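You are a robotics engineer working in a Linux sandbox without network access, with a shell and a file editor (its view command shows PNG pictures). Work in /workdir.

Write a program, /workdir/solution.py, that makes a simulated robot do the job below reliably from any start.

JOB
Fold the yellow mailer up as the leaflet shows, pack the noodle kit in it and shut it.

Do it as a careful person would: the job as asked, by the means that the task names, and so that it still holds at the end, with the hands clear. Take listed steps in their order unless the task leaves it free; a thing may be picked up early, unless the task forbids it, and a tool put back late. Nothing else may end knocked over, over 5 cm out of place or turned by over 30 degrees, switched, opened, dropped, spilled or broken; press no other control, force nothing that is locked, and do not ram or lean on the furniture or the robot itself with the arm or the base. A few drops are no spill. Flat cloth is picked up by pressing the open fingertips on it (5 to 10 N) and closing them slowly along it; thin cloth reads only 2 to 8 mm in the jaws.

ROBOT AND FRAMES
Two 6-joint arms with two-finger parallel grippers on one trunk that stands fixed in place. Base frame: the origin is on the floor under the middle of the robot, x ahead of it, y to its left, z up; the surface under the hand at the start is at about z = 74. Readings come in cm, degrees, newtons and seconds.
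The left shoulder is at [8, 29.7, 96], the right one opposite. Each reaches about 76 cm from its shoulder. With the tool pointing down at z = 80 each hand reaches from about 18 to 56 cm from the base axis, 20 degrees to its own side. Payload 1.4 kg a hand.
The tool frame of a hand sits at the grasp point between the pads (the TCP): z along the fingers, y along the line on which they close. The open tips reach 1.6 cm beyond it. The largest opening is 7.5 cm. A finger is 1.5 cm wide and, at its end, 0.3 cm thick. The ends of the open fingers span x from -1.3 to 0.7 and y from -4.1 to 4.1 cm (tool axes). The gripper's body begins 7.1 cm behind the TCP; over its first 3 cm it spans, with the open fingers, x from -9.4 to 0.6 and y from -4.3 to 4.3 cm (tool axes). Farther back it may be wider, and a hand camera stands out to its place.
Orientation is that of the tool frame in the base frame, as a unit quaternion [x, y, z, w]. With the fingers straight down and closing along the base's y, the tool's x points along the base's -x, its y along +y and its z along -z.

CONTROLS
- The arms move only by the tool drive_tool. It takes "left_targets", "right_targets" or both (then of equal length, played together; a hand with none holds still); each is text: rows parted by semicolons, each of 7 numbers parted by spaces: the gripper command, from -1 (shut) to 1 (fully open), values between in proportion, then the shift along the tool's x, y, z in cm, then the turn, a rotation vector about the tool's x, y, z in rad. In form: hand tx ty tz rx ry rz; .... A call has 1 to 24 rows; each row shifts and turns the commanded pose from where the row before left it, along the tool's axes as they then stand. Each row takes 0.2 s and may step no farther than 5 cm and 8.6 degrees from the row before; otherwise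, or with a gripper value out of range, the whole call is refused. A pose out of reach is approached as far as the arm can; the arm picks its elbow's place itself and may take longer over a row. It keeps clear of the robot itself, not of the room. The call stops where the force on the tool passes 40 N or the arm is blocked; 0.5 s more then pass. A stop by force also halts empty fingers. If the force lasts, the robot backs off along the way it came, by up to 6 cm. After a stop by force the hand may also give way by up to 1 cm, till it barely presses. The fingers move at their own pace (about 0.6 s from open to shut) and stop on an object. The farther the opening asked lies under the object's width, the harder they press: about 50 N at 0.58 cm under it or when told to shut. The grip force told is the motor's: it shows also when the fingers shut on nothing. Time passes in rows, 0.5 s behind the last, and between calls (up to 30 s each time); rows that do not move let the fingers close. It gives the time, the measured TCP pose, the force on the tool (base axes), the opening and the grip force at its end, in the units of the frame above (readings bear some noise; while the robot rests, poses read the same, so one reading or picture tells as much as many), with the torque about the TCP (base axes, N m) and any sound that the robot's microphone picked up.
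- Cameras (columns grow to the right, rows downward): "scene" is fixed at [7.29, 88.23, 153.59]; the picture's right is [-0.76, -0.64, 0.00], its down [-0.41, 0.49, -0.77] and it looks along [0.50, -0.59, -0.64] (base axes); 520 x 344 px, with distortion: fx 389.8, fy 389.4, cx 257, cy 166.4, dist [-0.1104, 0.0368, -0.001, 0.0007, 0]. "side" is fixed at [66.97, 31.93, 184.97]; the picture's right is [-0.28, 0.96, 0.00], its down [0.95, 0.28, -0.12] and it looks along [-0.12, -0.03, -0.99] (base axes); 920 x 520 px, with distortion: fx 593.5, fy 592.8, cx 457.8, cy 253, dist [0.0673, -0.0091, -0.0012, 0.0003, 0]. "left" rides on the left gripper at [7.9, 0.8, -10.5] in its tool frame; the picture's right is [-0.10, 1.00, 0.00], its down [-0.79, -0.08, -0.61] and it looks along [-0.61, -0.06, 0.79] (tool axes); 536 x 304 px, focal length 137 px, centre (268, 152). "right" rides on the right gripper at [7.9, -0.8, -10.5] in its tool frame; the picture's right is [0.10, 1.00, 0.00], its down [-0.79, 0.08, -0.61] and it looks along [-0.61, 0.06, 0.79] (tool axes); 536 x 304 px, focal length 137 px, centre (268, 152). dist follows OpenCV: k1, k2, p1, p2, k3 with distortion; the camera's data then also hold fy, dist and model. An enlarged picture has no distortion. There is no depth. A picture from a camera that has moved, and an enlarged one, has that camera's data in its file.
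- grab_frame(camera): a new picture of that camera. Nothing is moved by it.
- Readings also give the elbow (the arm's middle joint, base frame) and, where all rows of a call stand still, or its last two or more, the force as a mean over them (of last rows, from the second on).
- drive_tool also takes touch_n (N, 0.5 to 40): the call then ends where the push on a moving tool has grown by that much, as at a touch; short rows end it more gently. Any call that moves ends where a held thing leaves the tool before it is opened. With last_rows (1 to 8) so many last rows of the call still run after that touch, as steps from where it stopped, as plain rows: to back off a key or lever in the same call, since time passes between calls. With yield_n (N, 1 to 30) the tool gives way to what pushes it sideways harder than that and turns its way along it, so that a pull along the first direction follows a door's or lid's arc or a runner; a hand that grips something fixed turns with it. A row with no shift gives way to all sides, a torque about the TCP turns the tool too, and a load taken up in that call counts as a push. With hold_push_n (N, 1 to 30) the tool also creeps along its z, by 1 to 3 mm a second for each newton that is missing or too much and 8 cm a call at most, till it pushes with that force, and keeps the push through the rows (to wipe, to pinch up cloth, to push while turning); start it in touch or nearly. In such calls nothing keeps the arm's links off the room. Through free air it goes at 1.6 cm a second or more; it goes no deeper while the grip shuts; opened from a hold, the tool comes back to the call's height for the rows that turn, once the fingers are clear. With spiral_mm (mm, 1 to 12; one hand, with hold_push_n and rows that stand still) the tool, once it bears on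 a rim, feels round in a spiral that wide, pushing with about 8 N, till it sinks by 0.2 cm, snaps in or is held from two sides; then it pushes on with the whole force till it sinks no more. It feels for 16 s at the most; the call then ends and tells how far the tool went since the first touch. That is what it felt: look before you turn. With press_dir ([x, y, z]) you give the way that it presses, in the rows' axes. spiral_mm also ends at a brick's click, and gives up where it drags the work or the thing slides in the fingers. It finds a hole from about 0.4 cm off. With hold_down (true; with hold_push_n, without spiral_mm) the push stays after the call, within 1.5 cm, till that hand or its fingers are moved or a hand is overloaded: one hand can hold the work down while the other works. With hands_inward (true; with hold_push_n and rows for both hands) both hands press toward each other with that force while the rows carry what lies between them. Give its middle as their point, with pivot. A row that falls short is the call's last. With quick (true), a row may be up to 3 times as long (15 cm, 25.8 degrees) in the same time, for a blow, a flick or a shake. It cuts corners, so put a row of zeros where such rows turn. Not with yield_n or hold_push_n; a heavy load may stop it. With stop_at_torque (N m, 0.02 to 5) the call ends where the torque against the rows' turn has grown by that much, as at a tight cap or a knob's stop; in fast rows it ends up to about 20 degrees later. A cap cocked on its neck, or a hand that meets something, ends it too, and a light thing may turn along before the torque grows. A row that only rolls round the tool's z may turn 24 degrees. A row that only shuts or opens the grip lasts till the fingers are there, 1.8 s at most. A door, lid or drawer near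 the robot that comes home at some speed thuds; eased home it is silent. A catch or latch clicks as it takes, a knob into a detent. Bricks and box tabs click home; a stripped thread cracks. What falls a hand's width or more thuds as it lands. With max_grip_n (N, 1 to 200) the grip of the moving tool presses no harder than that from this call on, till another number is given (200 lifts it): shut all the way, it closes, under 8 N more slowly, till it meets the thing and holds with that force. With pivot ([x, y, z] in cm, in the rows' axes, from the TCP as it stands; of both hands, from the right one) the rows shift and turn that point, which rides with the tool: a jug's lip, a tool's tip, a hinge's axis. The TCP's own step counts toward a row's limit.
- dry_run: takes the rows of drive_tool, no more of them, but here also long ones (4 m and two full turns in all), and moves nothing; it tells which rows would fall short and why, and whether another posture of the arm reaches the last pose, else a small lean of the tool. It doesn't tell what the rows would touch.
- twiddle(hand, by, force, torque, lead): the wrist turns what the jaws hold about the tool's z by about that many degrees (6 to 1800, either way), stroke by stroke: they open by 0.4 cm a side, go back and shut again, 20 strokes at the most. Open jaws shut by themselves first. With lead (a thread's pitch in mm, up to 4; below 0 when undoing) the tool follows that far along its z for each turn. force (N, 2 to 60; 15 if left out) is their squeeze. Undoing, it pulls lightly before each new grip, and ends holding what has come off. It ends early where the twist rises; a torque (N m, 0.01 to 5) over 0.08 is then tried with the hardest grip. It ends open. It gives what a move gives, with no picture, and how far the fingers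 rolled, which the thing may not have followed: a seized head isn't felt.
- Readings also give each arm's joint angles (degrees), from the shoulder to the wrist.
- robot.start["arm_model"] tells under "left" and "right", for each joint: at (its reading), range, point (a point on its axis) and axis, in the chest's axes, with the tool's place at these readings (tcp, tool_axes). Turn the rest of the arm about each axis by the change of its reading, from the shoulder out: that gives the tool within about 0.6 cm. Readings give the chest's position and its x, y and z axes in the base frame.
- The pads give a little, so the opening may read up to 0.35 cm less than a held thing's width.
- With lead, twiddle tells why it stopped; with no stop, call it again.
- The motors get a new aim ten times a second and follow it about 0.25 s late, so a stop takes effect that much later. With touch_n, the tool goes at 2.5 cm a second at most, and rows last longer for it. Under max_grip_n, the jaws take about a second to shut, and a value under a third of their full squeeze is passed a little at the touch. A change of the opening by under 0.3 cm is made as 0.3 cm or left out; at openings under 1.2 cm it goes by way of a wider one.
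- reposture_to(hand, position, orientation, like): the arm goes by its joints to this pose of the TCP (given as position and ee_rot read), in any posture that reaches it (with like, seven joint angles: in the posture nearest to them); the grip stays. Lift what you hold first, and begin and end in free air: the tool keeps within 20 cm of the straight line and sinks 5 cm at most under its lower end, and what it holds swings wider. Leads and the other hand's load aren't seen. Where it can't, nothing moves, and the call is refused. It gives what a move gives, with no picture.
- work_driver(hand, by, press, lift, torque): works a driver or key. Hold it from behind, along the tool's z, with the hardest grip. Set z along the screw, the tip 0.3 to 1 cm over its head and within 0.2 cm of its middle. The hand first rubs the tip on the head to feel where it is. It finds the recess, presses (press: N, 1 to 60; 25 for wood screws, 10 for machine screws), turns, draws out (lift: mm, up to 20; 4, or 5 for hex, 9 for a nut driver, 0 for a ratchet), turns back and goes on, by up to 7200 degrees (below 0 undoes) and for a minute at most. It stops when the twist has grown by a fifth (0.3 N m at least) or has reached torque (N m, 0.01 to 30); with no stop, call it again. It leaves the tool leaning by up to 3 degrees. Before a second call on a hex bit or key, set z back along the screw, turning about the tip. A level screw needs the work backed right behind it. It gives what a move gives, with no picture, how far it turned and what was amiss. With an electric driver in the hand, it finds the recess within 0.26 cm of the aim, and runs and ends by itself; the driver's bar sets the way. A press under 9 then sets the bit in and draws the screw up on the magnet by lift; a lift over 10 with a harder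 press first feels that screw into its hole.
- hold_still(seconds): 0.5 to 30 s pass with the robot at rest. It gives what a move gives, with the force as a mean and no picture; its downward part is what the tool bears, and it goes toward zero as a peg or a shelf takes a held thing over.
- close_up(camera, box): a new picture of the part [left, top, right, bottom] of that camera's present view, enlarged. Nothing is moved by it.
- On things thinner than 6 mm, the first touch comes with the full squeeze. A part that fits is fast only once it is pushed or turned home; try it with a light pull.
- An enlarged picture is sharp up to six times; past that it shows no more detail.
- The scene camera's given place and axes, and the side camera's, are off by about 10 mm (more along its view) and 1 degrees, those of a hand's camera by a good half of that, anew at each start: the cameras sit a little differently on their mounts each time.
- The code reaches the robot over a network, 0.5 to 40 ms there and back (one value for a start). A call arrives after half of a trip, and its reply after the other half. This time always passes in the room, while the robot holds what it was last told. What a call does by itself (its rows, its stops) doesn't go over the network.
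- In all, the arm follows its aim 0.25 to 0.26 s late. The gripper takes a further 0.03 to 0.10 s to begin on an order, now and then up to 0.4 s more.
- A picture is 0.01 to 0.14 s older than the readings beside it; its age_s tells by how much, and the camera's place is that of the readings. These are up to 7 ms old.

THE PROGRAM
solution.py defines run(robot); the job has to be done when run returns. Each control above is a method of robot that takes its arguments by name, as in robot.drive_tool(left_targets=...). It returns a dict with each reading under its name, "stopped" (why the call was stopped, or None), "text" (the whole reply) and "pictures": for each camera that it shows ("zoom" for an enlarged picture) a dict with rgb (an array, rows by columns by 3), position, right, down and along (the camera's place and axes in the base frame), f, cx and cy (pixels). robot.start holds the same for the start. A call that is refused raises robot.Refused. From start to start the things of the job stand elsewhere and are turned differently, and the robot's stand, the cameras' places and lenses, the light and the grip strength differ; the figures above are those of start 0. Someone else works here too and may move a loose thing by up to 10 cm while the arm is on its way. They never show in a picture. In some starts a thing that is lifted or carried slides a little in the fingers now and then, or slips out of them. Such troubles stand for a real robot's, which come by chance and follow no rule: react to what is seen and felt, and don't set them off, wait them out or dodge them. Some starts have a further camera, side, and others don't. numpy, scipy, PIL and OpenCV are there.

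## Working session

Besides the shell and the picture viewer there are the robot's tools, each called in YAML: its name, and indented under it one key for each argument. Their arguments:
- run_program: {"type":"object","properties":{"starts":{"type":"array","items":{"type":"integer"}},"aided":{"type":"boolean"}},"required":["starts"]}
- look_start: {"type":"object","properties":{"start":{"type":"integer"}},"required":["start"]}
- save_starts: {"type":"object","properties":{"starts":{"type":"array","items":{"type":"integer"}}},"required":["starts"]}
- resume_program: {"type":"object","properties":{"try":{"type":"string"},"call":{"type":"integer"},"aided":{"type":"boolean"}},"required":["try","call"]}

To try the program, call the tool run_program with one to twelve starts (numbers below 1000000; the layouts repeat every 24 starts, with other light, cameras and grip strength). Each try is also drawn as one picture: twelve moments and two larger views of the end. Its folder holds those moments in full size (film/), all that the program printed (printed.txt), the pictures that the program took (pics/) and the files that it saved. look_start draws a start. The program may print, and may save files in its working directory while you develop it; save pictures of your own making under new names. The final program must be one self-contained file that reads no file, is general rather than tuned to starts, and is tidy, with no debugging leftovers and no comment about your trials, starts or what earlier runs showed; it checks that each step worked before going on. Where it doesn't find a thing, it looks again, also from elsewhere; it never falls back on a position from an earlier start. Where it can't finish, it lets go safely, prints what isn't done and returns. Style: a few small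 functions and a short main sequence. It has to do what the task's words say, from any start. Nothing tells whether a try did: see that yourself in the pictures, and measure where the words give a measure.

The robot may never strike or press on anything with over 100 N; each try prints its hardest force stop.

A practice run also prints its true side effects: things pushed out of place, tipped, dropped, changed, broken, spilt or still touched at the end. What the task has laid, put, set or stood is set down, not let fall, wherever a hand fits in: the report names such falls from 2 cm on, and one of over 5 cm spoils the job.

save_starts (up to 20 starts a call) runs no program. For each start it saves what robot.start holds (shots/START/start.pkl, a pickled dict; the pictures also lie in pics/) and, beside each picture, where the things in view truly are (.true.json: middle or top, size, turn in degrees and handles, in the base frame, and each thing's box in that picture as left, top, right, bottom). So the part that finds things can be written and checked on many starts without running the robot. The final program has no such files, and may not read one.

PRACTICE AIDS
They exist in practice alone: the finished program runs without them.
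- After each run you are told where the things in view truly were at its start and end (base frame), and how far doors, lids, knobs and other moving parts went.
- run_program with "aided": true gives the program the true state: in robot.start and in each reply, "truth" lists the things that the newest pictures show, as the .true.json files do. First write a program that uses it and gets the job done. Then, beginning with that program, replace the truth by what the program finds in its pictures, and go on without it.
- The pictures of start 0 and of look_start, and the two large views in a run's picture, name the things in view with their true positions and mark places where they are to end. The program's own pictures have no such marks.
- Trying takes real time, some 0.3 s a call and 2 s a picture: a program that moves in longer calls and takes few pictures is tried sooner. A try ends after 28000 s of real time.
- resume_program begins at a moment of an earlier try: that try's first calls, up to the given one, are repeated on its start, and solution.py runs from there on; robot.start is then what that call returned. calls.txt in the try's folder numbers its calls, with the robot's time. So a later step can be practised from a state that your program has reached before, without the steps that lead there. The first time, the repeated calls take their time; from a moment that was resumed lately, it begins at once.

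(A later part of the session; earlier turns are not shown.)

```bash
cd /workdir && cat src/motion.py src/frame.py src/dev.py exp.py mk.sh final.sh
```

```text
import re
from contextlib import contextmanager, suppress
from functools import partial
from itertools import cycle, islice, product

import cv2
import numpy as np
from scipy.optimize import least_squares, minimize
from scipy.spatial.transform import Rotation

HANDS = ('left', 'right')
UP = np.array([0., 0., 1.])
TABLE_Z = 74.


class Trouble(Exception):
    """A step that could not be done."""


def vec(*values):
    return np.array(values, float)


def unit(v):
    return v / np.linalg.norm(v)


def sin(degrees):
    return np.sin(np.radians(degrees))


def cos(degrees):
    return np.cos(np.radians(degrees))


def wrap(degrees):
    return (degrees + 180) % 360 - 180


def rotation(radians):
    return cv2.Rodrigues(np.asarray(radians, float))[0]


def turn(axis, degrees):
    return rotation(np.radians(degrees) * unit(np.asarray(axis, float)))


def turn_between(first, second):
    """The rotation vector from one orientation to another, in the axes of the first."""
    return Rotation.from_matrix(first.T @ second).as_rotvec()


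def other(hand):
    return HANDS[hand == 'left']


def tool_axes(camera_side, lean=(0, 0, 0)):
    """A tool that points down, then leans so that the wrist goes the way of lean, by its length in degrees."""
    x = unit(vec(camera_side[0], camera_side[1], 0))
    return rotation(np.radians(np.cross(UP, lean))) @ np.stack([x, np.cross(-UP, x), -UP], 1)


# ---- The arm: a pose is (place of the fingertips' end, orientation) ----

SHOULDER = {'left': vec(6, 30, 96), 'right': vec(6, -30, 96)}
UPPER_ARM, FOREARM, ELBOW_BEND, WRIST = 26.4, 25.23, np.radians(13.75), 7.39
WRIST_TO_TIP, TCP_TO_TIP = vec(4.38, 0, 18.25), vec(0, 0, 1.6)
WIDEST = 7.5
JOINT_LOW = np.radians([-140, -88, 33, -88, -88, -118])
JOINT_HIGH = np.radians([140, 118, 175, 88, 88, 118])
JOINT_STIFFNESS = vec(28000, 28000, 28000, 2200, 1800, 1000)


def forward(hand, q):
    """The pose at these joint angles, and how the fingertips move with each joint."""
    swing = rotation(q[0] * UP)
    shoulder = SHOULDER[hand] + 2 * swing[:, 0]
    elbow = shoulder + UPPER_ARM * swing @ vec(np.sin(q[1]), 0, np.cos(q[1]))
    fore = q[1] + q[2] - ELBOW_BEND
    pitch_joint = elbow + FOREARM * swing @ vec(np.sin(fore), 0, np.cos(fore))
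    pitched = swing @ rotation([0, q[1:4].sum(), 0])
    wrist = pitch_joint + WRIST * pitched[:, 2]
    axes = pitched @ rotation([q[4], 0, 0]) @ rotation([0, 0, q[5]])
    tip = wrist + axes @ WRIST_TO_TIP
    points = np.array([SHOULDER[hand], shoulder, elbow, pitch_joint, wrist, wrist])
    hinges = np.array([UP] + 3 * [swing[:, 1]] + [pitched[:, 0], axes[:, 2]])
    return (tip, axes), np.cross(hinges, tip - points)


def joints(hand, pose):
    """The joint angles of a pose; beyond the arm's length the elbow comes out below its range."""
    wrist = pose[0] - pose[1] @ WRIST_TO_TIP - SHOULDER[hand]
    swing = np.arctan2(wrist[1], wrist[0])
    axes = rotation(-swing * UP) @ pose[1]
    pitch = np.arctan2(axes[0, 2], axes[2, 2]) % (2 * np.pi)
    out = np.hypot(*wrist[:2]) - 2 - WRIST * np.sin(pitch)
    up = wrist[2] - WRIST * np.cos(pitch)
    bend = np.arccos(np.clip((out ** 2 + up ** 2 - UPPER_ARM ** 2 - FOREARM ** 2) / (2 * UPPER_ARM * FOREARM), -1, 1))
    lift = np.arctan2(out, up) - np.arctan2(FOREARM * np.sin(bend), UPPER_ARM + FOREARM * np.cos(bend))
    elbow = bend + ELBOW_BEND
    return vec(swing, lift, elbow, pitch - lift - elbow,
               np.arcsin(np.clip(-axes[1, 2], -1, 1)), np.arctan2(axes[1, 0], axes[1, 1]))


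REST_RATES = {hand: forward(hand, joints(hand, (SHOULDER[hand] + (24, 0, -6), tool_axes((-1, 0)))))[1] for hand in HANDS}


def slack(hand, pose):
    """Degrees by which the pose keeps off the nearest joint limit."""
    q = joints(hand, pose)
    return np.degrees(min((q - JOINT_LOW).min(), (JOINT_HIGH - q).min()))


def nearest_reach(hand, pose):
    """The pose itself or, where a joint would pass its limit, one that turns the tool as little as keeps the fingertips there."""
    if slack(hand, pose) > 3:
        return pose

    def misses(q):
        tip, axes = forward(hand, q)[0]
        return np.r_[tip - pose[0], 2 * turn_between(axes, pose[1])]

    start = np.clip(joints(hand, pose), JOINT_LOW + .06, JOINT_HIGH - .06)
    return forward(hand, least_squares(misses, start, bounds=(JOINT_LOW + .05, JOINT_HIGH - .05)).x)[0]


def corrected(hand, pose, errors):
    """Where a pose that the motors tell truly lies. The errors are six of the joints and a shift of the fingertips."""
    tip, axes = forward(hand, joints(hand, pose) + errors[:6])[0]
    return tip + errors[6:9] - errors[:6] @ REST_RATES[hand], axes


def for_motors(hand, pose, errors):
    """The pose to ask of the motors."""
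    tip = pose[0] - errors[6:9] + errors[:6] @ REST_RATES[hand]
    q = joints(hand, (tip, pose[1]))
    reached, axes = forward(hand, q - errors[:6])[0]
    return nearest_reach(hand, (reached + tip - forward(hand, q)[0][0], axes))


def loaded(hand, pose, force):
    """The aim with which the soft arm stands at a pose while it exerts a force there."""
    q = joints(hand, pose)
    return forward(hand, q + forward(hand, q)[1] @ force / JOINT_STIFFNESS)[0]


def lifted(pose, height):
    return pose[0] + height * UP, pose[1]


def backed(pose, depth):
    return pose[0] - depth * pose[1][:, 2], pose[1]


def swung(pose, point, axis, degrees):
    spin = turn(axis, degrees)
    return point + spin @ (pose[0] - point), spin @ pose[1]


def relative(pose, base):
    return (pose[0] - base[0]) @ base[1], base[1].T @ pose[1]


def combined(base, pose):
    return base[0] + base[1] @ pose[0], base[1] @ pose[1]


def blend(first, second, share):
    return (first[0] + share * (second[0] - first[0]),
            first[1] @ rotation(share * turn_between(first[1], second[1])))


def row_text(first, second):
    grip = np.clip(2 * second[2] / WIDEST - 1, -1, 1)
    shift = first[1].T @ (second[0] - second[1] @ TCP_TO_TIP - first[0]) + TCP_TO_TIP
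    return ' '.join('%.5f' % v for v in (grip, *shift, *turn_between(first[1], second[1])))


def in_rows(starts, paths, step):
    """Cuts the hands' paths into rows of (fingertips, orientation, opening), leg by leg together."""
    rows = {hand: [starts[hand]] for hand in paths}
    for leg in range(max(map(len, paths.values()))):
        ends = {hand: (rows[hand][-1], (*path[min(leg, len(path) - 1)], rows[hand][-1][2])) for hand, path in paths.items()}
        count = int(np.ceil(max(max(np.linalg.norm(b[0] - a[0]) / step, 1, abs(b[2] - a[2]) / step,
                                    np.linalg.norm(turn_between(a[1], b[1])) / .11) for a, b in ends.values())))
        for hand, (a, b) in ends.items():
            rows[hand] += [(*nearest_reach(hand, blend(a, b, share)), a[2] + share * (b[2] - a[2]))
                           for share in np.arange(1, count + 1) / count]
    return rows


class Arms:
    """Both arms, driven to true poses once their errors are known."""

    def __init__(self, robot):
        self.robot, self.reply, self.clicks = robot, robot.start, 0
        self.errors = {name: np.zeros(15) for name in (*HANDS, 'scene')}
        self.command = {hand: self.reading(hand) for hand in HANDS}
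        self.gap = {hand: WIDEST if self.width(hand) > 4 else 0. for hand in HANDS}

    def call(self, control, **arguments):
        try:
            reply = getattr(self.robot, control)(**arguments)
        except self.robot.Refused as refusal:
            raise Trouble(f'the robot refused: {refusal}') from refusal
        self.clicks += sum(line.count('click') for line in reply['text'].splitlines() if 'heard' in line)
        if 'left_position' in reply:
            self.reply = reply
        return reply

    def reading(self, hand):
        axes = Rotation.from_quat(self.reply[hand + '_ee_rot']).as_matrix()
        return self.reply[hand + '_position'] + axes @ TCP_TO_TIP, axes

    def pose(self, hand):
        return corrected(hand, self.reading(hand), self.errors[hand])

    def aim(self, hand):
        return corrected(hand, self.command[hand], self.errors[hand])

    def lag(self, hand):
        """How far the fingertips are kept from their aim."""
        return self.aim(hand)[0] - self.pose(hand)[0]

    def force(self, hand):
        return vec(*self.reply[hand + '_ft_force'])

    def width(self, hand):
        return self.reply[hand + '_gripper_width']

    def wait(self, seconds):
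        self.call('hold_still', seconds=seconds)

    def move(self, hand, poses, step=3., **options):
        self.move_both({hand: poses}, step, **options)

    def push(self, hand, poses, step, **options):
        """Moves from pose to pose against no more than card's spring."""
        for pose in poses:
            self.move(hand, [pose], step, **options)
            if VERBOSE: angles(self, 'push', hands=[hand], cam=hand)  #dev
            if np.linalg.norm(self.lag(hand)) > 2.2:
                raise Trouble('a hand got caught')

    def follow(self, hand, poses, step, **options):
        """Pushes so, but aims beyond each pose by as much as the soft arm trailed at the one before."""
        for pose in poses:
            self.push(hand, [(pose[0] + np.clip(self.lag(hand), -1.3, 1.3), *pose[1:])], step, **options)

    def move_both(self, paths, step=3., **options):
        """Drives each hand through its poses; a third entry of a pose is the jaws' opening."""
        if any(pose[0][2] < TABLE_Z + 2 and slack(hand, pose) < -4 for hand, path in paths.items() for pose in path):
            raise Trouble('a place on the table is out of reach')
        self.drive({hand: [(*for_motors(hand, pose, self.errors[hand]), *pose[2:]) for pose in path]
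                    for hand, path in paths.items()}, step, options)

    def drive(self, paths, step, options):
        rows = in_rows({hand: (*self.command[hand], self.gap[hand]) for hand in paths}, paths, step)
        total = min(map(len, rows.values())) - 1
        for first in range(0, total, 24):
            last = min(total, first + 24)
            targets = {hand + '_targets': ';'.join(row_text(*rows[hand][k:k + 2]) for k in range(first, last)) for hand in paths}
            reply = self.call('drive_tool', **targets, **options)
            self.command.update({hand: rows[hand][last][:2] for hand in paths})
            self.gap.update({hand: rows[hand][last][2] for hand in paths})
            if reply['stopped']:
                wanted, self.command = self.command, {hand: self.reading(hand) for hand in HANDS}
                if 'left the tool' not in reply['stopped']:
                    raise Trouble('a hand met something: ' + reply['stopped'])
                row = first + int(re.search(r'row (\d+)', reply['stopped']).group(1))
                return self.drive({hand: rows[hand][row:] if hand in paths else [wanted[hand]] for hand in HANDS}, step, options)
            short = re.search(r'out of reach.*?row (\d+).*?short by ([\d.]+) cm', reply['text'])
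            if short:
                for hand in paths:
                    self.command_afresh(hand)
                if float(short[2]) > 2:
                    raise Trouble('a place is out of reach')
                rest = {hand: rows[hand][first + int(short[1]) + 1:] for hand in paths}
                return self.drive(rest, step, options) if all(rest.values()) else None

    def command_afresh(self, hand):
        """Makes the command known again after a call that ended elsewhere than it was told."""
        self.command[hand] = self.reading(hand)
        with suppress(Trouble):
            self.call('reposture_to', hand=hand, position=list(self.reply[hand + '_position']),
                      orientation=list(self.reply[hand + '_ee_rot']))

    def route(self, hand, pose, height):
        """Poses that lead up to a height, across by the joints, and down to a pose."""
        ends = [nearest_reach(hand, (vec(*tip[:2], max(tip[2], TABLE_Z + height)), axes)) for tip, axes in (self.aim(hand), pose[:2])]
        first, last = (joints(hand, end) for end in ends)
        across = [forward(hand, first + share * (last - first))[0] for share in np.linspace(0, 1, 7)]
        return [(vec(*tip[:2], max(tip[2], TABLE_Z + height)), axes) for tip, axes in across] + [pose]

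    def travel(self, poses, height=10.):
        self.move_both({hand: self.route(hand, pose, height) for hand, pose in poses.items()}, step=4.)

    def feel_down(self, poses):
        """Lowers hands from about a centimetre above a surface until they touch it. Gives the poses of touch."""
        self.move_both({hand: [pose] for hand, pose in poses.items()}, step=1.5)
        free = {hand: self.force(hand) for hand in poses}
        touch = {}
        for depth in np.arange(.3, 3.1, .3):
            self.move_both({hand: [lifted(pose, -depth)] for hand, pose in poses.items() if hand not in touch})
            for hand in set(poses) - set(touch):
                if (self.force(hand) - free[hand])[2] > 3.5:
                    touch[hand] = (vec(*poses[hand][0][:2], self.pose(hand)[0][2]), poses[hand][1])
            if len(touch) == len(poses):
                return touch
        raise Trouble('there was nothing to touch under the hand')


class Frame:
    """Where a thing lies on the table. The mailer's x runs along its base and its y toward the lid."""

    def __init__(self, x, y, yaw):
        self.place, self.yaw, self.axes = vec(x, y, TABLE_Z), yaw, turn(UP, yaw)
        self.x, self.y = self.axes[:, 0], self.axes[:, 1]

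    def at(self, x, y, z=0.):
        return self.place + self.axes @ vec(x, y, z)

    def local(self, point):
        return (point - self.place) @ self.axes

    def carry(self, faces):
        return [face @ self.axes.T + self.place for face in faces]

    def toward(self, goal, share):
        return Frame(*(self.place + share * (goal.place - self.place))[:2], self.yaw + share * wrap(goal.yaw - self.yaw))


np.set_printoptions(precision=2,suppress=True,linewidth=200)
import pickle
_LOG=open('log.txt','w')
def note(*a):
    _LOG.write(' '.join(('%.2f'%x if isinstance(x,float) else str(x)) for x in a)+'\n');_LOG.flush()
VERBOSE=False;TRUTH={};NCALL=[0];QUIET=False
NAMES={'front wall':'front','back wall':'back','tuck flap':'tuck','lid wing':'wing','outer wall':'side','wall top':'rim','inner wall':'liner'}
def myname(n):
    n=n.replace('yellow mailer ','')
    for a,b in NAMES.items(): n=n.replace(a,b)
    return n
def ab(n): return ''.join(w[0].upper() for w in n.split()[:-1])+n.split()[-1][:2]
_call=Arms.call
def _dcall(self,control,**k):
    r=_call(self,control,**k);NCALL[0]+=1
    for t in r.get('truth',[]) or []: TRUTH[myname(t['name'])]=dict(t,at=NCALL[0])
    extra=[l for l in r['text'].split('\n') if not l.startswith(('stops so','stopped in','time','left_','right_','chest','left joints','right joints'))]
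    if control in('grab_frame','close_up') and 'heard' in r['text']: note('  !heard in picture',r['text'])
    if control not in('grab_frame','close_up') and (extra or r['stopped']): note('  !#%d'%NCALL[0],r['stopped'] or '',*extra)
    for h in HANDS:
        if control=='drive_tool' and h+'_targets' in k:
            q=np.array(r[h+'_joint angles']);mine=np.degrees(joints(h,self.reading(h)))
            if abs(q[3]-mine[2])>6 or q[3]<30 or VERBOSE=='q': note('  !posture #%d'%NCALL[0],h,q,mine.round())
    return r
QOFF=0
Arms.call=_dcall
def true_frame():
    m=TRUTH['yellow mailer'];return Frame(m['centre'][0],m['centre'][1],m['yaw'])
LAST={};SIDECAM=[True]
def angles(arms,tag='',cam='side',hands=(),full=False):
    if QUIET or 'truth' not in arms.robot.start: return note(f'#{NCALL[0]} {tag}',*['%s w%.2f'%(h[0],arms.width(h)) for h in hands])
    if cam=='side' and SIDECAM[0]:
        try: r=arms.call('grab_frame',camera=cam)
        except Trouble: SIDECAM[0]=False
    if cam!='side' or not SIDECAM[0]: r=arms.call('grab_frame',camera='scene' if cam=='side' else cam)
    m=TRUTH['yellow mailer']
    now={ab(myname(t['name'])):t['now'] for t in r['truth'] if 'now' in t}
    M=(*m['centre'][:2],m['yaw'],m['tilt']);txt=''
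    if 'M' not in LAST or np.abs(np.subtract(M,LAST['M'])).max()>.25 or full: txt='M(%.1f %.1f %d %d) '%M;LAST['M']=M
    for k in sorted(now):
        if abs(now[k]-LAST.get(k,0))>1.5 or (full and abs(now[k])>1.5): txt+=f'{k}={now[k]:.0f} ';LAST[k]=now[k]
    note(f'#{NCALL[0]} {tag}:',txt,*[state(arms,h) for h in hands])
    return true_frame()
def state(arms,h):
    f=true_frame();p=arms.pose(h)[0];s=lambda v,n=1:'('+' '.join('%.*f'%(n,x) for x in v)+')'
    return '| %s%s lag%s F%s'%(h[0],s(f.local(p)),s(arms.lag(h)@f.axes),s(f.axes.T@arms.force(h),0))+(' w%.2f'%arms.width(h) if arms.width(h)>.01 else '')
def compare(arms,v,folds,share):
    est=dict(zip(folds,v[3:]))
    if 'yellow mailer' not in TRUTH: return note(f'#{NCALL[0]} LOOK %.2f (%.1f %.1f %.0f)'%(share,*v[:3]),*['%s=%.0f'%(ab(n),a) for n,a in est.items()])
    f=true_frame();m=TRUTH['yellow mailer'];old=lambda t:'?' if t['at']<NCALL[0]-3 else ''
    note(f'#{NCALL[0]} LOOK %.2f (%.1f %.1f %.0f) err(%.1f %.1f %.1f)%s'%(share,*v[:3],*(v[:2]-f.place[:2]),wrap(v[2]-f.yaw),old(m)),
         *['%s=%.0f/%.0f%s'%(ab(n),est.get(n,0),t['now'],old(t)) for n,t in sorted(TRUTH.items()) if 'now' in t and (abs(est.get(n,0)-t['now'])>4 or abs(t['now']-LAST.get('L'+n,0))>3)])
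    for n,t in TRUTH.items():
        if 'now' in t: LAST['L'+n]=t['now']
CHEAT=False
def keep(m,views,expected):
    if 'yellow mailer' in TRUTH:
        f=true_frame();pickle.dump(dict(views=[(v.name,v.picture,v.reading) for v in views],errors=m.arms.errors,frame=(*m.frame.place[:2],m.frame.yaw),folds=m.folds,expected=expected,
            true=(*f.place[:2],f.yaw),now={n:(t['now'],NCALL[0]-t['at']) for n,t in TRUTH.items() if 'now' in t}),open(f'look{NCALL[0]}.pkl','wb'))
def compare_kit(pose,v,score,area,margin):
    k=TRUTH.get('noodle kit');c=pose[0]+1.9*pose[1][:,2];yaw=np.degrees(np.arctan2(pose[1][1,0],pose[1][0,0]))
    note(f'#{NCALL[0]} KIT',c.round(1),round(yaw),'fit',v.round(1),'score %d/%d'%(score,area),*(['err',(c-k['centre']).round(1),round(wrap(2*(yaw-k['yaw']))/2),'tilt',k.get('tilt')] if k else []))
_move=Arms.move_both
def _dmove(self,paths,*a,**k):
    for h,p in paths.items():
        s=[slack(h,x) if x[0][2]<TABLE_Z+25 else 99 for x in p];i=int(np.argmin(s))
        if s[i]<1: note('  !slack #%d'%NCALL[0],h,'%d/%d'%(i,len(p)),round(s[i]),np.degrees(joints(h,p[i])).round(),p[i][0].round())
    return _move(self,paths,*a,**k)
Arms.move_both=_dmove
def sync(arms):
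    for h in HANDS: arms.command_afresh(h)
def peek(arms,cam,point,half=24):
    p=arms.call('grab_frame',camera=cam)['pictures'][cam];d=point-vec(*p['position'])
    u=p['cx']+p['f']*(d@p['right'])/(d@p['along']);v=p['cy']+p['f']*(d@p['down'])/(d@p['along'])
    return arms.call('close_up',camera=cam,box=[int(u-half*1.5),int(v-half),int(u+half*1.5),int(v+half)])
def true_kit(arms,cam='right'):
    if 'truth' not in arms.robot.start: return
    _=arms.call('grab_frame',camera=cam);m=TRUTH['noodle kit'];k=Frame(m['centre'][0],m['centre'][1],m['yaw'])
    note('kit',m['centre'],m['yaw'],m.get('tilt'),'seen' if m['at']==NCALL[0] else 'STALE','local',true_frame().local(k.place),wrap(2*(k.yaw-true_frame().yaw))/2);return k
def checkpoint(mailer,tag):
    """Saves what a resumed run needs."""
    a=mailer.arms;note(f'== {tag} @{NCALL[0]} t={a.reply["time"]:.0f}')
    pickle.dump((a.errors,a.command,a.gap,(*mailer.frame.place[:2],mailer.frame.yaw),mailer.folds),open(f'cp{NCALL[0]}.pkl','wb'))
def restore(robot,table):
    import base64
    after,b64=table[min(table,key=lambda t:abs(t-robot.start['time']))]
    errors,command,gap,f,folds=pickle.loads(base64.b64decode(b64))
    arms=Arms(robot);arms.errors,arms.command,arms.gap=errors,command,gap;m=Mailer(arms,Frame(*f));m.folds=folds;return m,after
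TAGS=['calibrated','aside','raise','back','front','right ears','left ears','left up','right up','left side','right side','pack','wings','right wing','left wing','tuck','shut']
ST={'i':0,'from':0,'depth':0};_attempt,_calibrate,_run=attempt,calibrate,run
class Enough(Exception): pass
def calibrate(arms):
    if not RESUME: return _calibrate(arms)
    m,after=restore(arms.robot,RESUME);arms.errors,arms.command,arms.gap=m.arms.errors,m.arms.command,m.arms.gap
    ST['folds']=m.folds;ST['from']=TAGS.index({'place':'aside'}.get(after,after));return m.frame
def resumed(m):
    m.folds=ST.get('folds',{});ST['m']=m
    if not RESUME: checkpoint(m,'calibrated')
    if 'experiment' in globals(): experiment(m);raise Enough
    return m
def attempt(arms,what,step,done,tries=5):
    if ST['depth']: return _attempt(arms,what,step,done,tries)
    ST['i']+=1
    if ST['i']<=ST['from']: return
    ST['depth']=1;_attempt(arms,what,step,done,TRIES or tries);ST['depth']=0
    checkpoint(ST['m'],TAGS[ST['i']])
    if TAGS[ST['i']]==UNTIL: raise Enough
def run(robot):
    try: _run(robot)
    except Enough: pass
    except Exception:
        import traceback;note(traceback.format_exc())
TRIES=4
#!/bin/bash
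# usage: mk.sh [UNTIL] [trydir:afterstage ...]   (resumes at the stage that follows afterstage)
cd /workdir; cat src/motion.py src/frame.py src/vision.py src/looks.py src/steps.py src/dev.py exp.py > solution.py
echo "UNTIL='$1'" >> solution.py; shift
python3 - "$@" >> solution.py <<'PY'
import sys,glob,re,base64,os
R={}
for arg in sys.argv[1:]:
    run,after=arg.split(':')
    for d in sorted(glob.glob(f'runs/{run}*')):
        n=len([l for l in open(d+'/calls.txt') if l[0].isdigit()]) ;log=open(d+'/log.txt').read()
        for m in re.finditer(r'== %s @(\d+) t=(\d+)'%after,log):
            R[int(m[2])]=after,base64.b64encode(open(f'{d}/cp{m[1]}.pkl','rb').read()).decode()
            c=[l.split() for l in open(d+'/calls.txt') if l[0].isdigit()]
            base=re.search(r'^BASE (\d+)',log,re.M)
            near=[x[0] for x in c if abs(float(x[1])-int(m[2]))<.6]
            print(d,after,'rel',m[1],'t',m[2],'calls at that time',near,file=sys.stderr)
print(f'RESUME={R!r}')
PY
python3 -m py_compile solution.py
#!/bin/bash
cd /workdir; cat src/motion.py src/frame.py src/vision.py src/looks.py src/steps.py | grep -v '#dev' > solution.py; python3 -m py_compile solution.py; wc -l solution.py
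```

```bash
cd /workdir && cat src/vision.py src/looks.py; ls tools; cat tools/logs.sh tools/ed.py tools/pics.py
```

```text
# ---- What the things look like ----

def both_sides(outline):
    return outline + [(-x, y) for x, y in outline[::-1]]


def both_ends(outline):
    return outline + [(x, -y) for x, y in outline[::-1]]


def blank_panels():
    """Each panel of the flat blank as (the panel that it hangs on, a point of its crease, its way out, its outline)."""
    panels = {
        'base': (None, (0, 6.6), (0, -1), both_sides([(10.59, -6.6), (10.59, 6.6)])),
        'front': ('base', (0, -6.6), (0, -1), both_sides([(.4, -11.85), (.9, -12.3), (1.05, -12.82), (10.34, -12.82), (10.34, -6.6)])),
        'back': ('base', (0, 6.6), (0, 1), both_sides([(10.34, 6.6), (10.34, 12.82)])),
        'lid': ('back', (0, 12.82), (0, 1), both_sides([(9.76, 12.82), (9.76, 25.77)])),
        'tuck': ('lid', (0, 25.77), (0, 1), both_sides([(9.3, 25.77), (9.3, 29.3), (8.7, 30.7), (7.3, 31.32)]))}
    ear = [(10.34, 6.84), (16.1, 6.84), (16.45, 7.17), (16.45, 11.1), (14.04, 12.39), (10.34, 12.68)]
    wing = [(9.76, 13), (10.4, 13.1), (11.4, 13.6), (12.88, 15), (14.04, 16.65), (15.06, 18.47), (15.06, 23.32), (9.76, 25.25)]
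    for hand, side in SIDE.items():
        for name, parent, outline in [
                ('front ear', 'front', [(x, -y) for x, y in ear]), ('back ear', 'back', ear), ('wing', 'lid', wing),
                ('side', 'base', both_ends([(10.59, 6.7), (16.77, 6.7)])),
                ('rim', hand + ' side', both_ends([(16.77, 6.42), (17.26, 6.42)])),
                ('liner', hand + ' rim', both_ends([(17.26, 6.42), (23.2, 6.1)]))]:
            outline = [(side * x, y) for x, y in outline]
            panels[f'{hand} {name}'] = parent, outline[0], (side, 0), outline
    return panels


def rim_points(corners):
    """Points about a centimetre apart round a polygon; its corners are among them."""
    return np.concatenate([np.linspace(a, b, int(np.linalg.norm(b - a)) + 1, endpoint=False)
                           for a, b in zip(corners, np.roll(corners, -1, 0))])


SIDE = {'left': -1, 'right': 1}
PANELS = blank_panels()
RIMS = {name: rim_points(np.array([(x, y, 0.) for x, y in panel[3]])) for name, panel in PANELS.items()}


def mailer_faces(folds):
    """The mailer's panels in its own frame, with the creases folded by the given degrees.
    While the back crease is only a little bent, the lid lies flat and the base stands off the table."""
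    folds = {**folds, 'base': folds['back'] if 0 < folds.get('back', 0) < 25 else 0}
    placed = {None: (np.eye(3), .1 * UP)}
    for name, (parent, (x, y), (dx, dy), _) in PANELS.items():
        axes, shift = placed[parent]
        folded = axes @ turn((dy, -dx, 0), folds.get(name, 0))
        placed[name] = folded, shift + (axes - folded) @ vec(x, y, 0)
    return [RIMS[name] @ placed[name][0].T + placed[name][1] for name in PANELS]


KIT_LENGTH, KIT_WIDTH, KIT_HEIGHT, KIT_STRIPE = 17., 5.6, 3.8, .25


def kit_faces():
    """The red of the kit's top and long sides and the pale stripe on its top, each running anticlockwise as seen from outside."""
    x, y, z = KIT_LENGTH / 2, KIT_WIDTH / 2, KIT_HEIGHT
    near, low = KIT_STRIPE * KIT_WIDTH - y, KIT_STRIPE * KIT_HEIGHT
    return [rim_points(np.array(corners)) for corners in (
        [(-x, near, z), (x, near, z), (x, y, z), (-x, y, z)],
        [(-x, -y, low), (x, -y, low), (x, -y, z), (-x, -y, z)], [(x, y, low), (-x, y, low), (-x, y, z), (x, y, z)],
        [(-x, -y, z), (x, -y, z), (x, near, z), (-x, near, z)])]


class View:
    """A picture with its camera."""

    def __init__(self, name, picture, reading, errors):
        self.name, self.picture, self.reading = name, picture, reading
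        self.correct(errors)
        self.rgb = cv2.GaussianBlur(picture['rgb'].astype(np.float32), (0, 0), .7)
        red, green, blue = np.moveaxis(self.rgb + 2, 2, 0)
        self.yellow = (green > 1.7 * blue) & (red < 1.8 * green) & (green > 25)
        printed = ((red > 1.6 * green) & (green < 1.7 * blue) & (red > 35)).astype(np.uint8)
        printed = cv2.morphologyEx(printed, cv2.MORPH_CLOSE, np.ones((3, 3)))
        self.red = np.zeros(printed.shape, np.uint8)
        for patch in cv2.findContours(printed, cv2.RETR_EXTERNAL, cv2.CHAIN_APPROX_SIMPLE)[0]:
            cv2.fillConvexPoly(self.red, cv2.convexHull(patch), 1)
        self.red = self.red > 0
        light, slope = blue / np.percentile(blue, 85), np.hypot(*np.gradient(np.log(red + green + 16)))
        self.plain = (light > .3) | self.yellow | self.red
        pale = np.clip(2.5 * light - .8, 0, 1) * ~(self.yellow | self.red)
        lettered = cv2.blur(pale * np.clip(slope / .04, 0, 1), (3, 3))
        proof = {'yellow': 1.6 * self.yellow - .6 * self.plain, 'red': self.red - .6 * (pale + self.yellow), 'stripe': 2 * lettered - .5}
        self.proof = {colour: image.astype(np.float32) for colour, image in proof.items()}
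        inner = cv2.erode(self.yellow.astype(np.uint8), np.ones((3, 3))) > 0
        grain = np.median(slope[inner]) if inner.any() else 1
        self.relief = inner * (np.clip((slope - grain) / (grain + .025), 0, 1) - .25)

    def correct(self, errors):
        """Puts the camera where it truly is; the last six errors are those of its mount."""
        place, axes = vec(*self.picture['position']), np.stack([self.picture[key] for key in ('right', 'down', 'along')], 1)
        if self.name in HANDS:
            tip, tool = corrected(self.name, self.reading, errors)
            spin = tool @ self.reading[1].T
            place, axes = tip + spin @ (place - self.reading[0]), spin @ axes
        self.place, self.axes = place + axes @ errors[9:12], axes @ rotation(errors[12:])

    def pixels(self, points):
        picture = self.picture
        local = (points - self.place) @ self.axes
        x, y = np.moveaxis(np.clip(local[..., :2] / np.maximum(local[..., 2:], .5), -9, 9), -1, 0)
        k1, k2, p1, p2, _ = picture.get('dist', np.zeros(5))
        square = np.minimum(x * x + y * y, 2)
        scale = 1 + k1 * square + k2 * square ** 2
        x, y = x * scale + 2 * p1 * x * y + p2 * (square + 2 * x * x), y * scale + 2 * p2 * x * y + p1 * (square + 2 * y * y)
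        return np.stack([picture['cx'] - .5 + picture['f'] * x, picture['cy'] - .5 + picture.get('fy', picture['f']) * y], -1)

    def sample(self, image, pixels):
        """An image's values at pixels given as a table; 0 outside the picture."""
        return cv2.remap(image.astype(np.float32), pixels.astype(np.float32), None, cv2.INTER_LINEAR)

    def drawn(self, faces, colour):
        """The pixels that the faces cover; the kit's show from outside only."""
        mask = np.zeros(self.yellow.shape, np.uint8)
        for face in faces:
            corners = np.round(16 * self.pixels(face)).astype(np.int32)
            if colour == 'yellow' or cv2.contourArea(corners, oriented=True) < 0:
                cv2.fillPoly(mask, [corners], 1, shift=4)
        return mask

    def inner_edges(self, faces):
        """How well the rims of the faces that are in sight fall on changes of shade within the yellow."""
        rims = np.zeros(self.yellow.shape, np.uint8)
        for face in sorted(faces, key=lambda face: -np.linalg.norm(face.mean(0) - self.place)):
            corners = [np.round(16 * self.pixels(face)).astype(np.int32)]
            cv2.fillPoly(rims, corners, 0, shift=4)
            cv2.polylines(rims, corners, True, 1, 2, shift=4)
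        return self.relief[rims > 0].sum()

    def outline(self, faces, colour, reach):
        """Looks for the colour's edge across the faces' silhouette. Gives the numbers of the points that have one,
        their normals and where it lies, and how many points should have one."""
        rims = [self.pixels(face) for face in faces]
        points = np.concatenate(rims)
        along = np.concatenate([np.roll(rim, -1, 0) - np.roll(rim, 1, 0) for rim in rims])
        normals = along[:, ::-1] * (1, -1) / (np.linalg.norm(along, axis=1, keepdims=True) + 1e-9)
        across = lambda offsets: points[:, None] + normals[:, None] * offsets[:, None]
        covered = self.sample(self.drawn(faces, colour), across(vec(-3.5, -2, 2, 3.5))).reshape(-1, 2, 2).mean(2)
        normals *= np.sign(covered[:, :1] - covered[:, 1:])
        silhouette = np.abs(covered[:, 0] - covered[:, 1]) > .9
        offsets = np.arange(-reach - 2, reach + 2.1, .5)
        tint = self.rgb @ {'yellow': vec(0, 1, -1), 'red': vec(1, -1.3, 0)}[colour]
        proof, tint = (self.sample(image, across(offsets)) for image in (self.proof[colour], tint))
        drop = np.clip(tint[:, 3:-5] - tint[:, 5:-3], 0, None) * (proof[:, :-8] > .4) * (proof[:, 8:] < -.3)
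        offsets = offsets[4:-4]
        peak = offsets[np.argmax(drop / (1 + (offsets / reach) ** 2), 1)]
        weight = drop ** 2 * (np.abs(offsets - peak[:, None]) < 1.6)
        found = np.flatnonzero(silhouette & (weight.sum(1) > 0))
        shift = weight[found] @ offsets / weight[found].sum(1)
        in_sight = self.sample(self.plain, across(np.arange(-3., 4))).min(1) > .5
        return found, normals[found], points[found] + shift[:, None] * normals[found], (silhouette & in_sight).sum()


def fit(views, colour, arrange, guess, spread, reaches=(14, 9, 5, 3, 3)):
    """Finds the values with which the silhouettes of the faces that arrange gives lie on the colour's edges.
    Gives the values and the share of the silhouettes that agrees."""
    guess = values = vec(*guess)
    for reach in reaches:
        faces = arrange(values)
        edges = [view.outline(faces, colour, reach) for view in views]

        def misses(trial):
            points = np.concatenate(arrange(trial))
            return np.concatenate([((view.pixels(points[found]) - spots) * normals).sum(1)
                                   for view, (found, normals, spots, _) in zip(views, edges)])

        def costs(trial):
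            miss, scale = misses(trial), reach / 4
            return np.r_[np.sign(miss) * scale * np.sqrt(np.log1p((miss / scale) ** 2)), (trial - guess) / spread]

        values = least_squares(costs, values, x_scale=spread, max_nfev=6).x
    return values, (np.abs(misses(values)) < 1.8).sum() / max(30, sum(edge[3] for edge in edges))


def search(views, colour, faces, xs, ys, yaws):
    """The best of a grid of frames for the faces, by how much of them falls on their colour."""
    points = np.concatenate([face.mean(0) + share * (face[start::2 * len(faces) // 4 + 1] - face.mean(0)) for face in faces
                             for start, share in ((0, .9), (4, .5))])
    places = np.array([(x, y, TABLE_Z) for x in xs for y in ys])
    scores = [sum(view.sample(view.proof[colour], view.pixels(places[:, None] + points @ turn(UP, yaw).T)).mean(1)
                  for view in views) for yaw in yaws]
    yaw, place = np.unravel_index(np.argmax(scores), np.shape(scores))
    return Frame(*places[place, :2], yaws[yaw])


def cover(views, colour, faces):
    """Grows with each pixel of their colour that the faces cover and falls with each of another."""
    return sum(cv2.sumElems(view.proof[colour] * view.drawn(faces, colour))[0] for view in views)


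def climb(score, guess, steps):
    """The values near a guess that score best."""
    values = vec(*guess)
    for size in (1, .5, .2):
        simplex = np.vstack([values, values + size * np.diag(steps)])
        values = minimize(lambda v: -score(v), values, method='Nelder-Mead', options=dict(initial_simplex=simplex, xatol=.03, fatol=3)).x
    return values


ARM_SPREAD = np.r_[np.radians([1, 1, 1, 4, 2, 2]), .3, .3, .3, .8, .5, .9, np.radians([.5, .5, .5])]
SCENE_SPREAD = np.r_[1, 1, 2, np.radians([1, 1, 1])]


def fit_errors(views, frame):
    """Finds the errors of both arms and their cameras and of the scene camera from views of the flat blank.
    Gives them, the blank's frame and the share of its silhouettes that agrees."""
    flat = mailer_faces({})

    def errors(values):
        return {'left': values[3:18], 'right': values[18:33], 'scene': np.r_[np.zeros(9), values[33:]]}

    def arrange(values):
        for view in views:
            view.correct(errors(values)[view.name])
        return Frame(*values[:3]).carry(flat)

    spread = np.r_[9, 9, 20, ARM_SPREAD, ARM_SPREAD, SCENE_SPREAD] / 6
    values, share = fit(views, 'yellow', arrange, np.r_[frame.place[:2], frame.yaw, np.zeros(36)], spread, (25, 18, 12, 8, 5, 4))
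    return errors(values), Frame(*values[:3]), share


# ---- Looking ----

OVER_LID = 27.
SWINGS = 0, 30, 15


def toward_shoulder(hand, point):
    return unit((SHOULDER[hand] - point) * (1, 1, 0))


def leaning(hand, poses_at, least=0):
    """The poses at the least lean of the tool with which the hand reaches all of them, or comes nearest to it."""
    return poses_at(max(range(least, 61, 5), key=lambda lean: min(16, *(slack(hand, pose) for pose in poses_at(lean)))))


def take_view(arms, camera):
    picture = arms.call('grab_frame', camera=camera)['pictures'][camera]
    return View(camera, picture, arms.reading(camera) if camera in HANDS else None, arms.errors[camera])


def stand_by(arms, hands=HANDS, swing=0):
    """Takes hands aside, to where their cameras look in on the work."""
    def pose(side):
        out = vec(-sin(swing), -side * cos(swing), 0)
        return vec(45, 0, TABLE_Z + 19) + 23 * out, tool_axes(turn(UP, -20 * side) @ out, 40 * out), WIDEST

    poses = {hand: pose(SIDE[hand]) for hand in hands if np.linalg.norm(arms.aim(hand)[0] - pose(SIDE[hand])[0]) > .5}
    if poses:
        arms.travel(poses, OVER_LID)


def survey_poses(hand, target, count=12):
    """Poses from which a hand's camera sees a place, as unlike in their joints as can be."""
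    dice, side, poses = np.random.default_rng(0), -SIDE[hand], []
    for x, y, z, roll, lean, way in dice.uniform((30, -10, 10, 0, 0, 0), (47, 24, 16, 360, 62, 360), (4000, 6)):
        tip, axes = vec(x, side * y, TABLE_Z + z), tool_axes((cos(roll), sin(roll)), lean * vec(cos(way), sin(way), 0))
        camera, gaze, wrist = tip + axes @ (7.9, 0, -12.1), axes @ (-.61, 0, .79), tip - axes @ WRIST_TO_TIP
        if (camera[2] > TABLE_Z + 14 and gaze[2] < -.35 and gaze @ unit(target - camera) > .6 and wrist[0] > 24
                and side * wrist[1] > -8 and slack(hand, (tip, axes)) > 8):
            poses.append((tip, axes))
    angles, chosen = np.array([joints(hand, pose) for pose in poses]), [0]
    while len(chosen) < count:
        chosen.append(np.linalg.norm(angles[:, None] - angles[chosen], axis=2).min(1).argmax())
    return [poses[k] for k in sorted(chosen, key=lambda k: angles[k, 5])]


def search_mailer(views, folds):
    return search(views, 'yellow', mailer_faces(folds), np.arange(26, 67, 2.5), np.arange(-25, 51, 2.5), range(0, 360, 10))


def calibrate(arms):
    """Looks at the flat blank from many poses, which tells the errors of the arms and cameras. Gives the blank's frame."""
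    for swing in SWINGS:
        stand_by(arms, swing=swing)
        views = [take_view(arms, camera) for camera in ('scene', *HANDS)]
        frame = search_mailer(views, {})
        for hand in HANDS:
            arms.travel({other(hand): (vec(25, 42 * SIDE[hand], TABLE_Z + 18), tool_axes((-1, 0)))}, 14)
            for pose in survey_poses(hand, frame.at(0, 6)):
                arms.travel({hand: pose}, 13)
                views.append(take_view(arms, hand))
        errors, frame, share = fit_errors(views, search_mailer(views, {}))
        note('calibrated', share, *[np.r_[np.degrees(errors[h][:6]), errors[h][6:12]].round(1) for h in HANDS])  #dev
        if share > .75:
            arms.errors = errors
            return frame
    raise Trouble('the flat mailer was not found')


class Mailer:
    """Where the mailer lies and how far its creases are folded."""

    def __init__(self, arms, frame):
        self.arms, self.frame, self.folds = arms, frame, {}

    def look(self, expected=None, hands=HANDS):
        """Finds the mailer anew; expected tells of the creases that have been worked on since the last look."""
        for swing in SWINGS:
            stand_by(self.arms, hands, swing)
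            views = [take_view(self.arms, camera) for camera in ('scene', *hands)]
            if (self.match(views, self.frame, expected or {})
                    or self.match(views, search_mailer(views, {**self.folds, **(expected or {})}), expected or {})):
                return self.frame
        raise Trouble('the mailer is not to be made out')

    def match(self, views, frame, expected):
        folds = {**self.folds, **expected}

        def faces(place, changes):
            return Frame(*place).carry(mailer_faces({**folds, **changes}))

        def likeness(name, angle):
            shape = faces(place, {name: angle})
            return (cover(views, 'yellow', shape) + 2 * sum(view.inner_edges(shape) for view in views)
                    - 5 * min(30, abs(angle - expected[name])))

        place = *frame.place[:2], frame.yaw
        for _ in range(2):
            for name in expected:
                folds[name] = max(range(-30, 116, 5), key=lambda angle: likeness(name, angle))
            place = climb(lambda trial: cover(views, 'yellow', faces(trial, {})), place, (1.5, 1.5, 6))
        values, share = fit(views, 'yellow', lambda v: Frame(*v[:3]).carry(mailer_faces(dict(zip(folds, v[3:])))),
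                            (*place, *folds.values()), (1, 1, 3) + (2,) * len(folds), (7, 4, 3))
        compare(self.arms, values, folds, share);keep(self, views, expected)  #dev
        if share > .7:
            self.frame, self.folds = Frame(*values[:3]), dict(zip(folds, values[3:]))
        return share > .7


def match_kit(views, guess, steps):
    """The kit's pose, if the views show it near a guess. It is shifted, pitched and turned by about the given steps."""
    def pose(values):
        return combined(guess, (values[:3], rotation(np.radians((0, *values[3:])))))

    def faces(values, half):
        place, axes = combined(pose(values), (np.zeros(3), turn(UP, half)))
        return [face @ axes.T + place for face in kit_faces()]

    def likeness(values, half):
        *red, stripe = faces(values, half)
        return cover(views, 'red', red) + cover(views, 'stripe', [stripe])

    fits = [(climb(partial(likeness, half=half), np.zeros(5), steps), half) for half in (0, 180)]
    values, half = max(fits, key=lambda found: likeness(*found))
    top = faces(values, half)[:1]
    area = sum((view.drawn(top, 'red') & view.plain).sum() for view in views)
    compare_kit(pose(values), values, cover(views, 'red', top), area, abs(likeness(*fits[0]) - likeness(*fits[1])))  #dev
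    return pose(values) if cover(views, 'red', top) > 100 + .35 * area else None


def look_at_kit(arms, spot):
    """Looks at a place from two sides with the right hand."""
    views = []
    for swing, height in (40, OVER_LID), (-40, 12):
        side = turn(UP, swing) @ toward_shoulder('right', spot)
        poses_at = lambda lean: [backed((spot + 2 * UP, tool_axes(side, 12 * side + lean * toward_shoulder('right', spot))), 16)]
        arms.travel({'right': leaning('right', poses_at)[0]}, height)
        views.append(take_view(arms, 'right'))
    return views


def spot_kit(views, middle, span):
    """The kit's frame, if the views show it lying within a span of a place."""
    near = search(views, 'red', kit_faces()[:1], *(at + np.arange(-span, span, 1.5) for at in middle[:2]), range(0, 180, 12))
    kit = match_kit(views, (near.at(0, KIT_STRIPE * KIT_WIDTH / 2), near.axes), (2, 2, 0, 0, 10))
    return kit and Frame(*kit[0][:2], np.degrees(np.arctan2(kit[1][1, 0], kit[1][0, 0])))


def find_kit(arms, spot):
    """Finds the kit from close by: near the place where it should be, or else anywhere on the table."""
    for place in (spot, vec(45, -25, TABLE_Z), vec(65, -22, TABLE_Z), vec(38, -5, TABLE_Z)):
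        views = look_at_kit(arms, place)
        kit = spot_kit(views, place, 15) or spot_kit(views + [take_view(arms, 'scene'), take_view(arms, 'left')], (52, -10), 33)
        for _ in range(3):
            if kit is None:
                break
            if np.linalg.norm(kit.place - place) < 6:
                return kit
            place = kit.place
            kit = spot_kit(look_at_kit(arms, place), place, 15)
    raise Trouble('the noodle kit was not found')
calfit.py
crop.py
ed.py
edge.py
exp_side.py
geo.py
kin.py
kt.py
last.sh
lay.py
lib0.py
lib1.py
lk.py
logs.sh
mont.py
pics.py
rect.py
top.py
vt.py
#!/bin/bash
# usage: logs.sh run [grep pattern]
cd /workdir; for D in runs/$1_*; do echo "### $D"; grep -E "${2:-.}" $D/log.txt | cut -c1-${W:-200}; grep -v '^$' $D/printed.txt | tail -3; done
def sub(path,a,b):
    path='/workdir/src/'+path+'.py' if '.' not in path else path
    s=open(path).read();assert s.count(a)==1,(path,s.count(a),a);open(path,'w').write(s.replace(a,b))
def between(path,a,b,new):
    path='/workdir/src/'+path+'.py' if '.' not in path else path
    s=open(path).read();i=s.index(a);j=s.index(b,i) if b else len(s);open(path,'w').write(s[:i]+new+s[j:])
import sys,os
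sys.path.insert(0,'/workdir/tools')
from mont import mont
run=sys.argv[1];d='/workdir/runs/'+run;calls=[l.split() for l in open(d+'/calls.txt') if l[0].isdigit()]
pics=sorted([p for p in os.listdir(d+'/pics') if p.endswith('.png') and not p.startswith('000')],key=lambda p:int(p.split('_')[0]))
grabs=[int(c[0]) for c in calls if 'grab_frame' in c][-len(pics):];off=int(calls[0][0])-1
at=dict(zip(grabs,pics));want=[int(a) for a in sys.argv[4:]]
print({w:at.get(w) for w in want})
mont([d+'/pics/'+at[w] for w in want if w in at],'/workdir/v/a.png',int(sys.argv[2]),float(sys.argv[3]))
```

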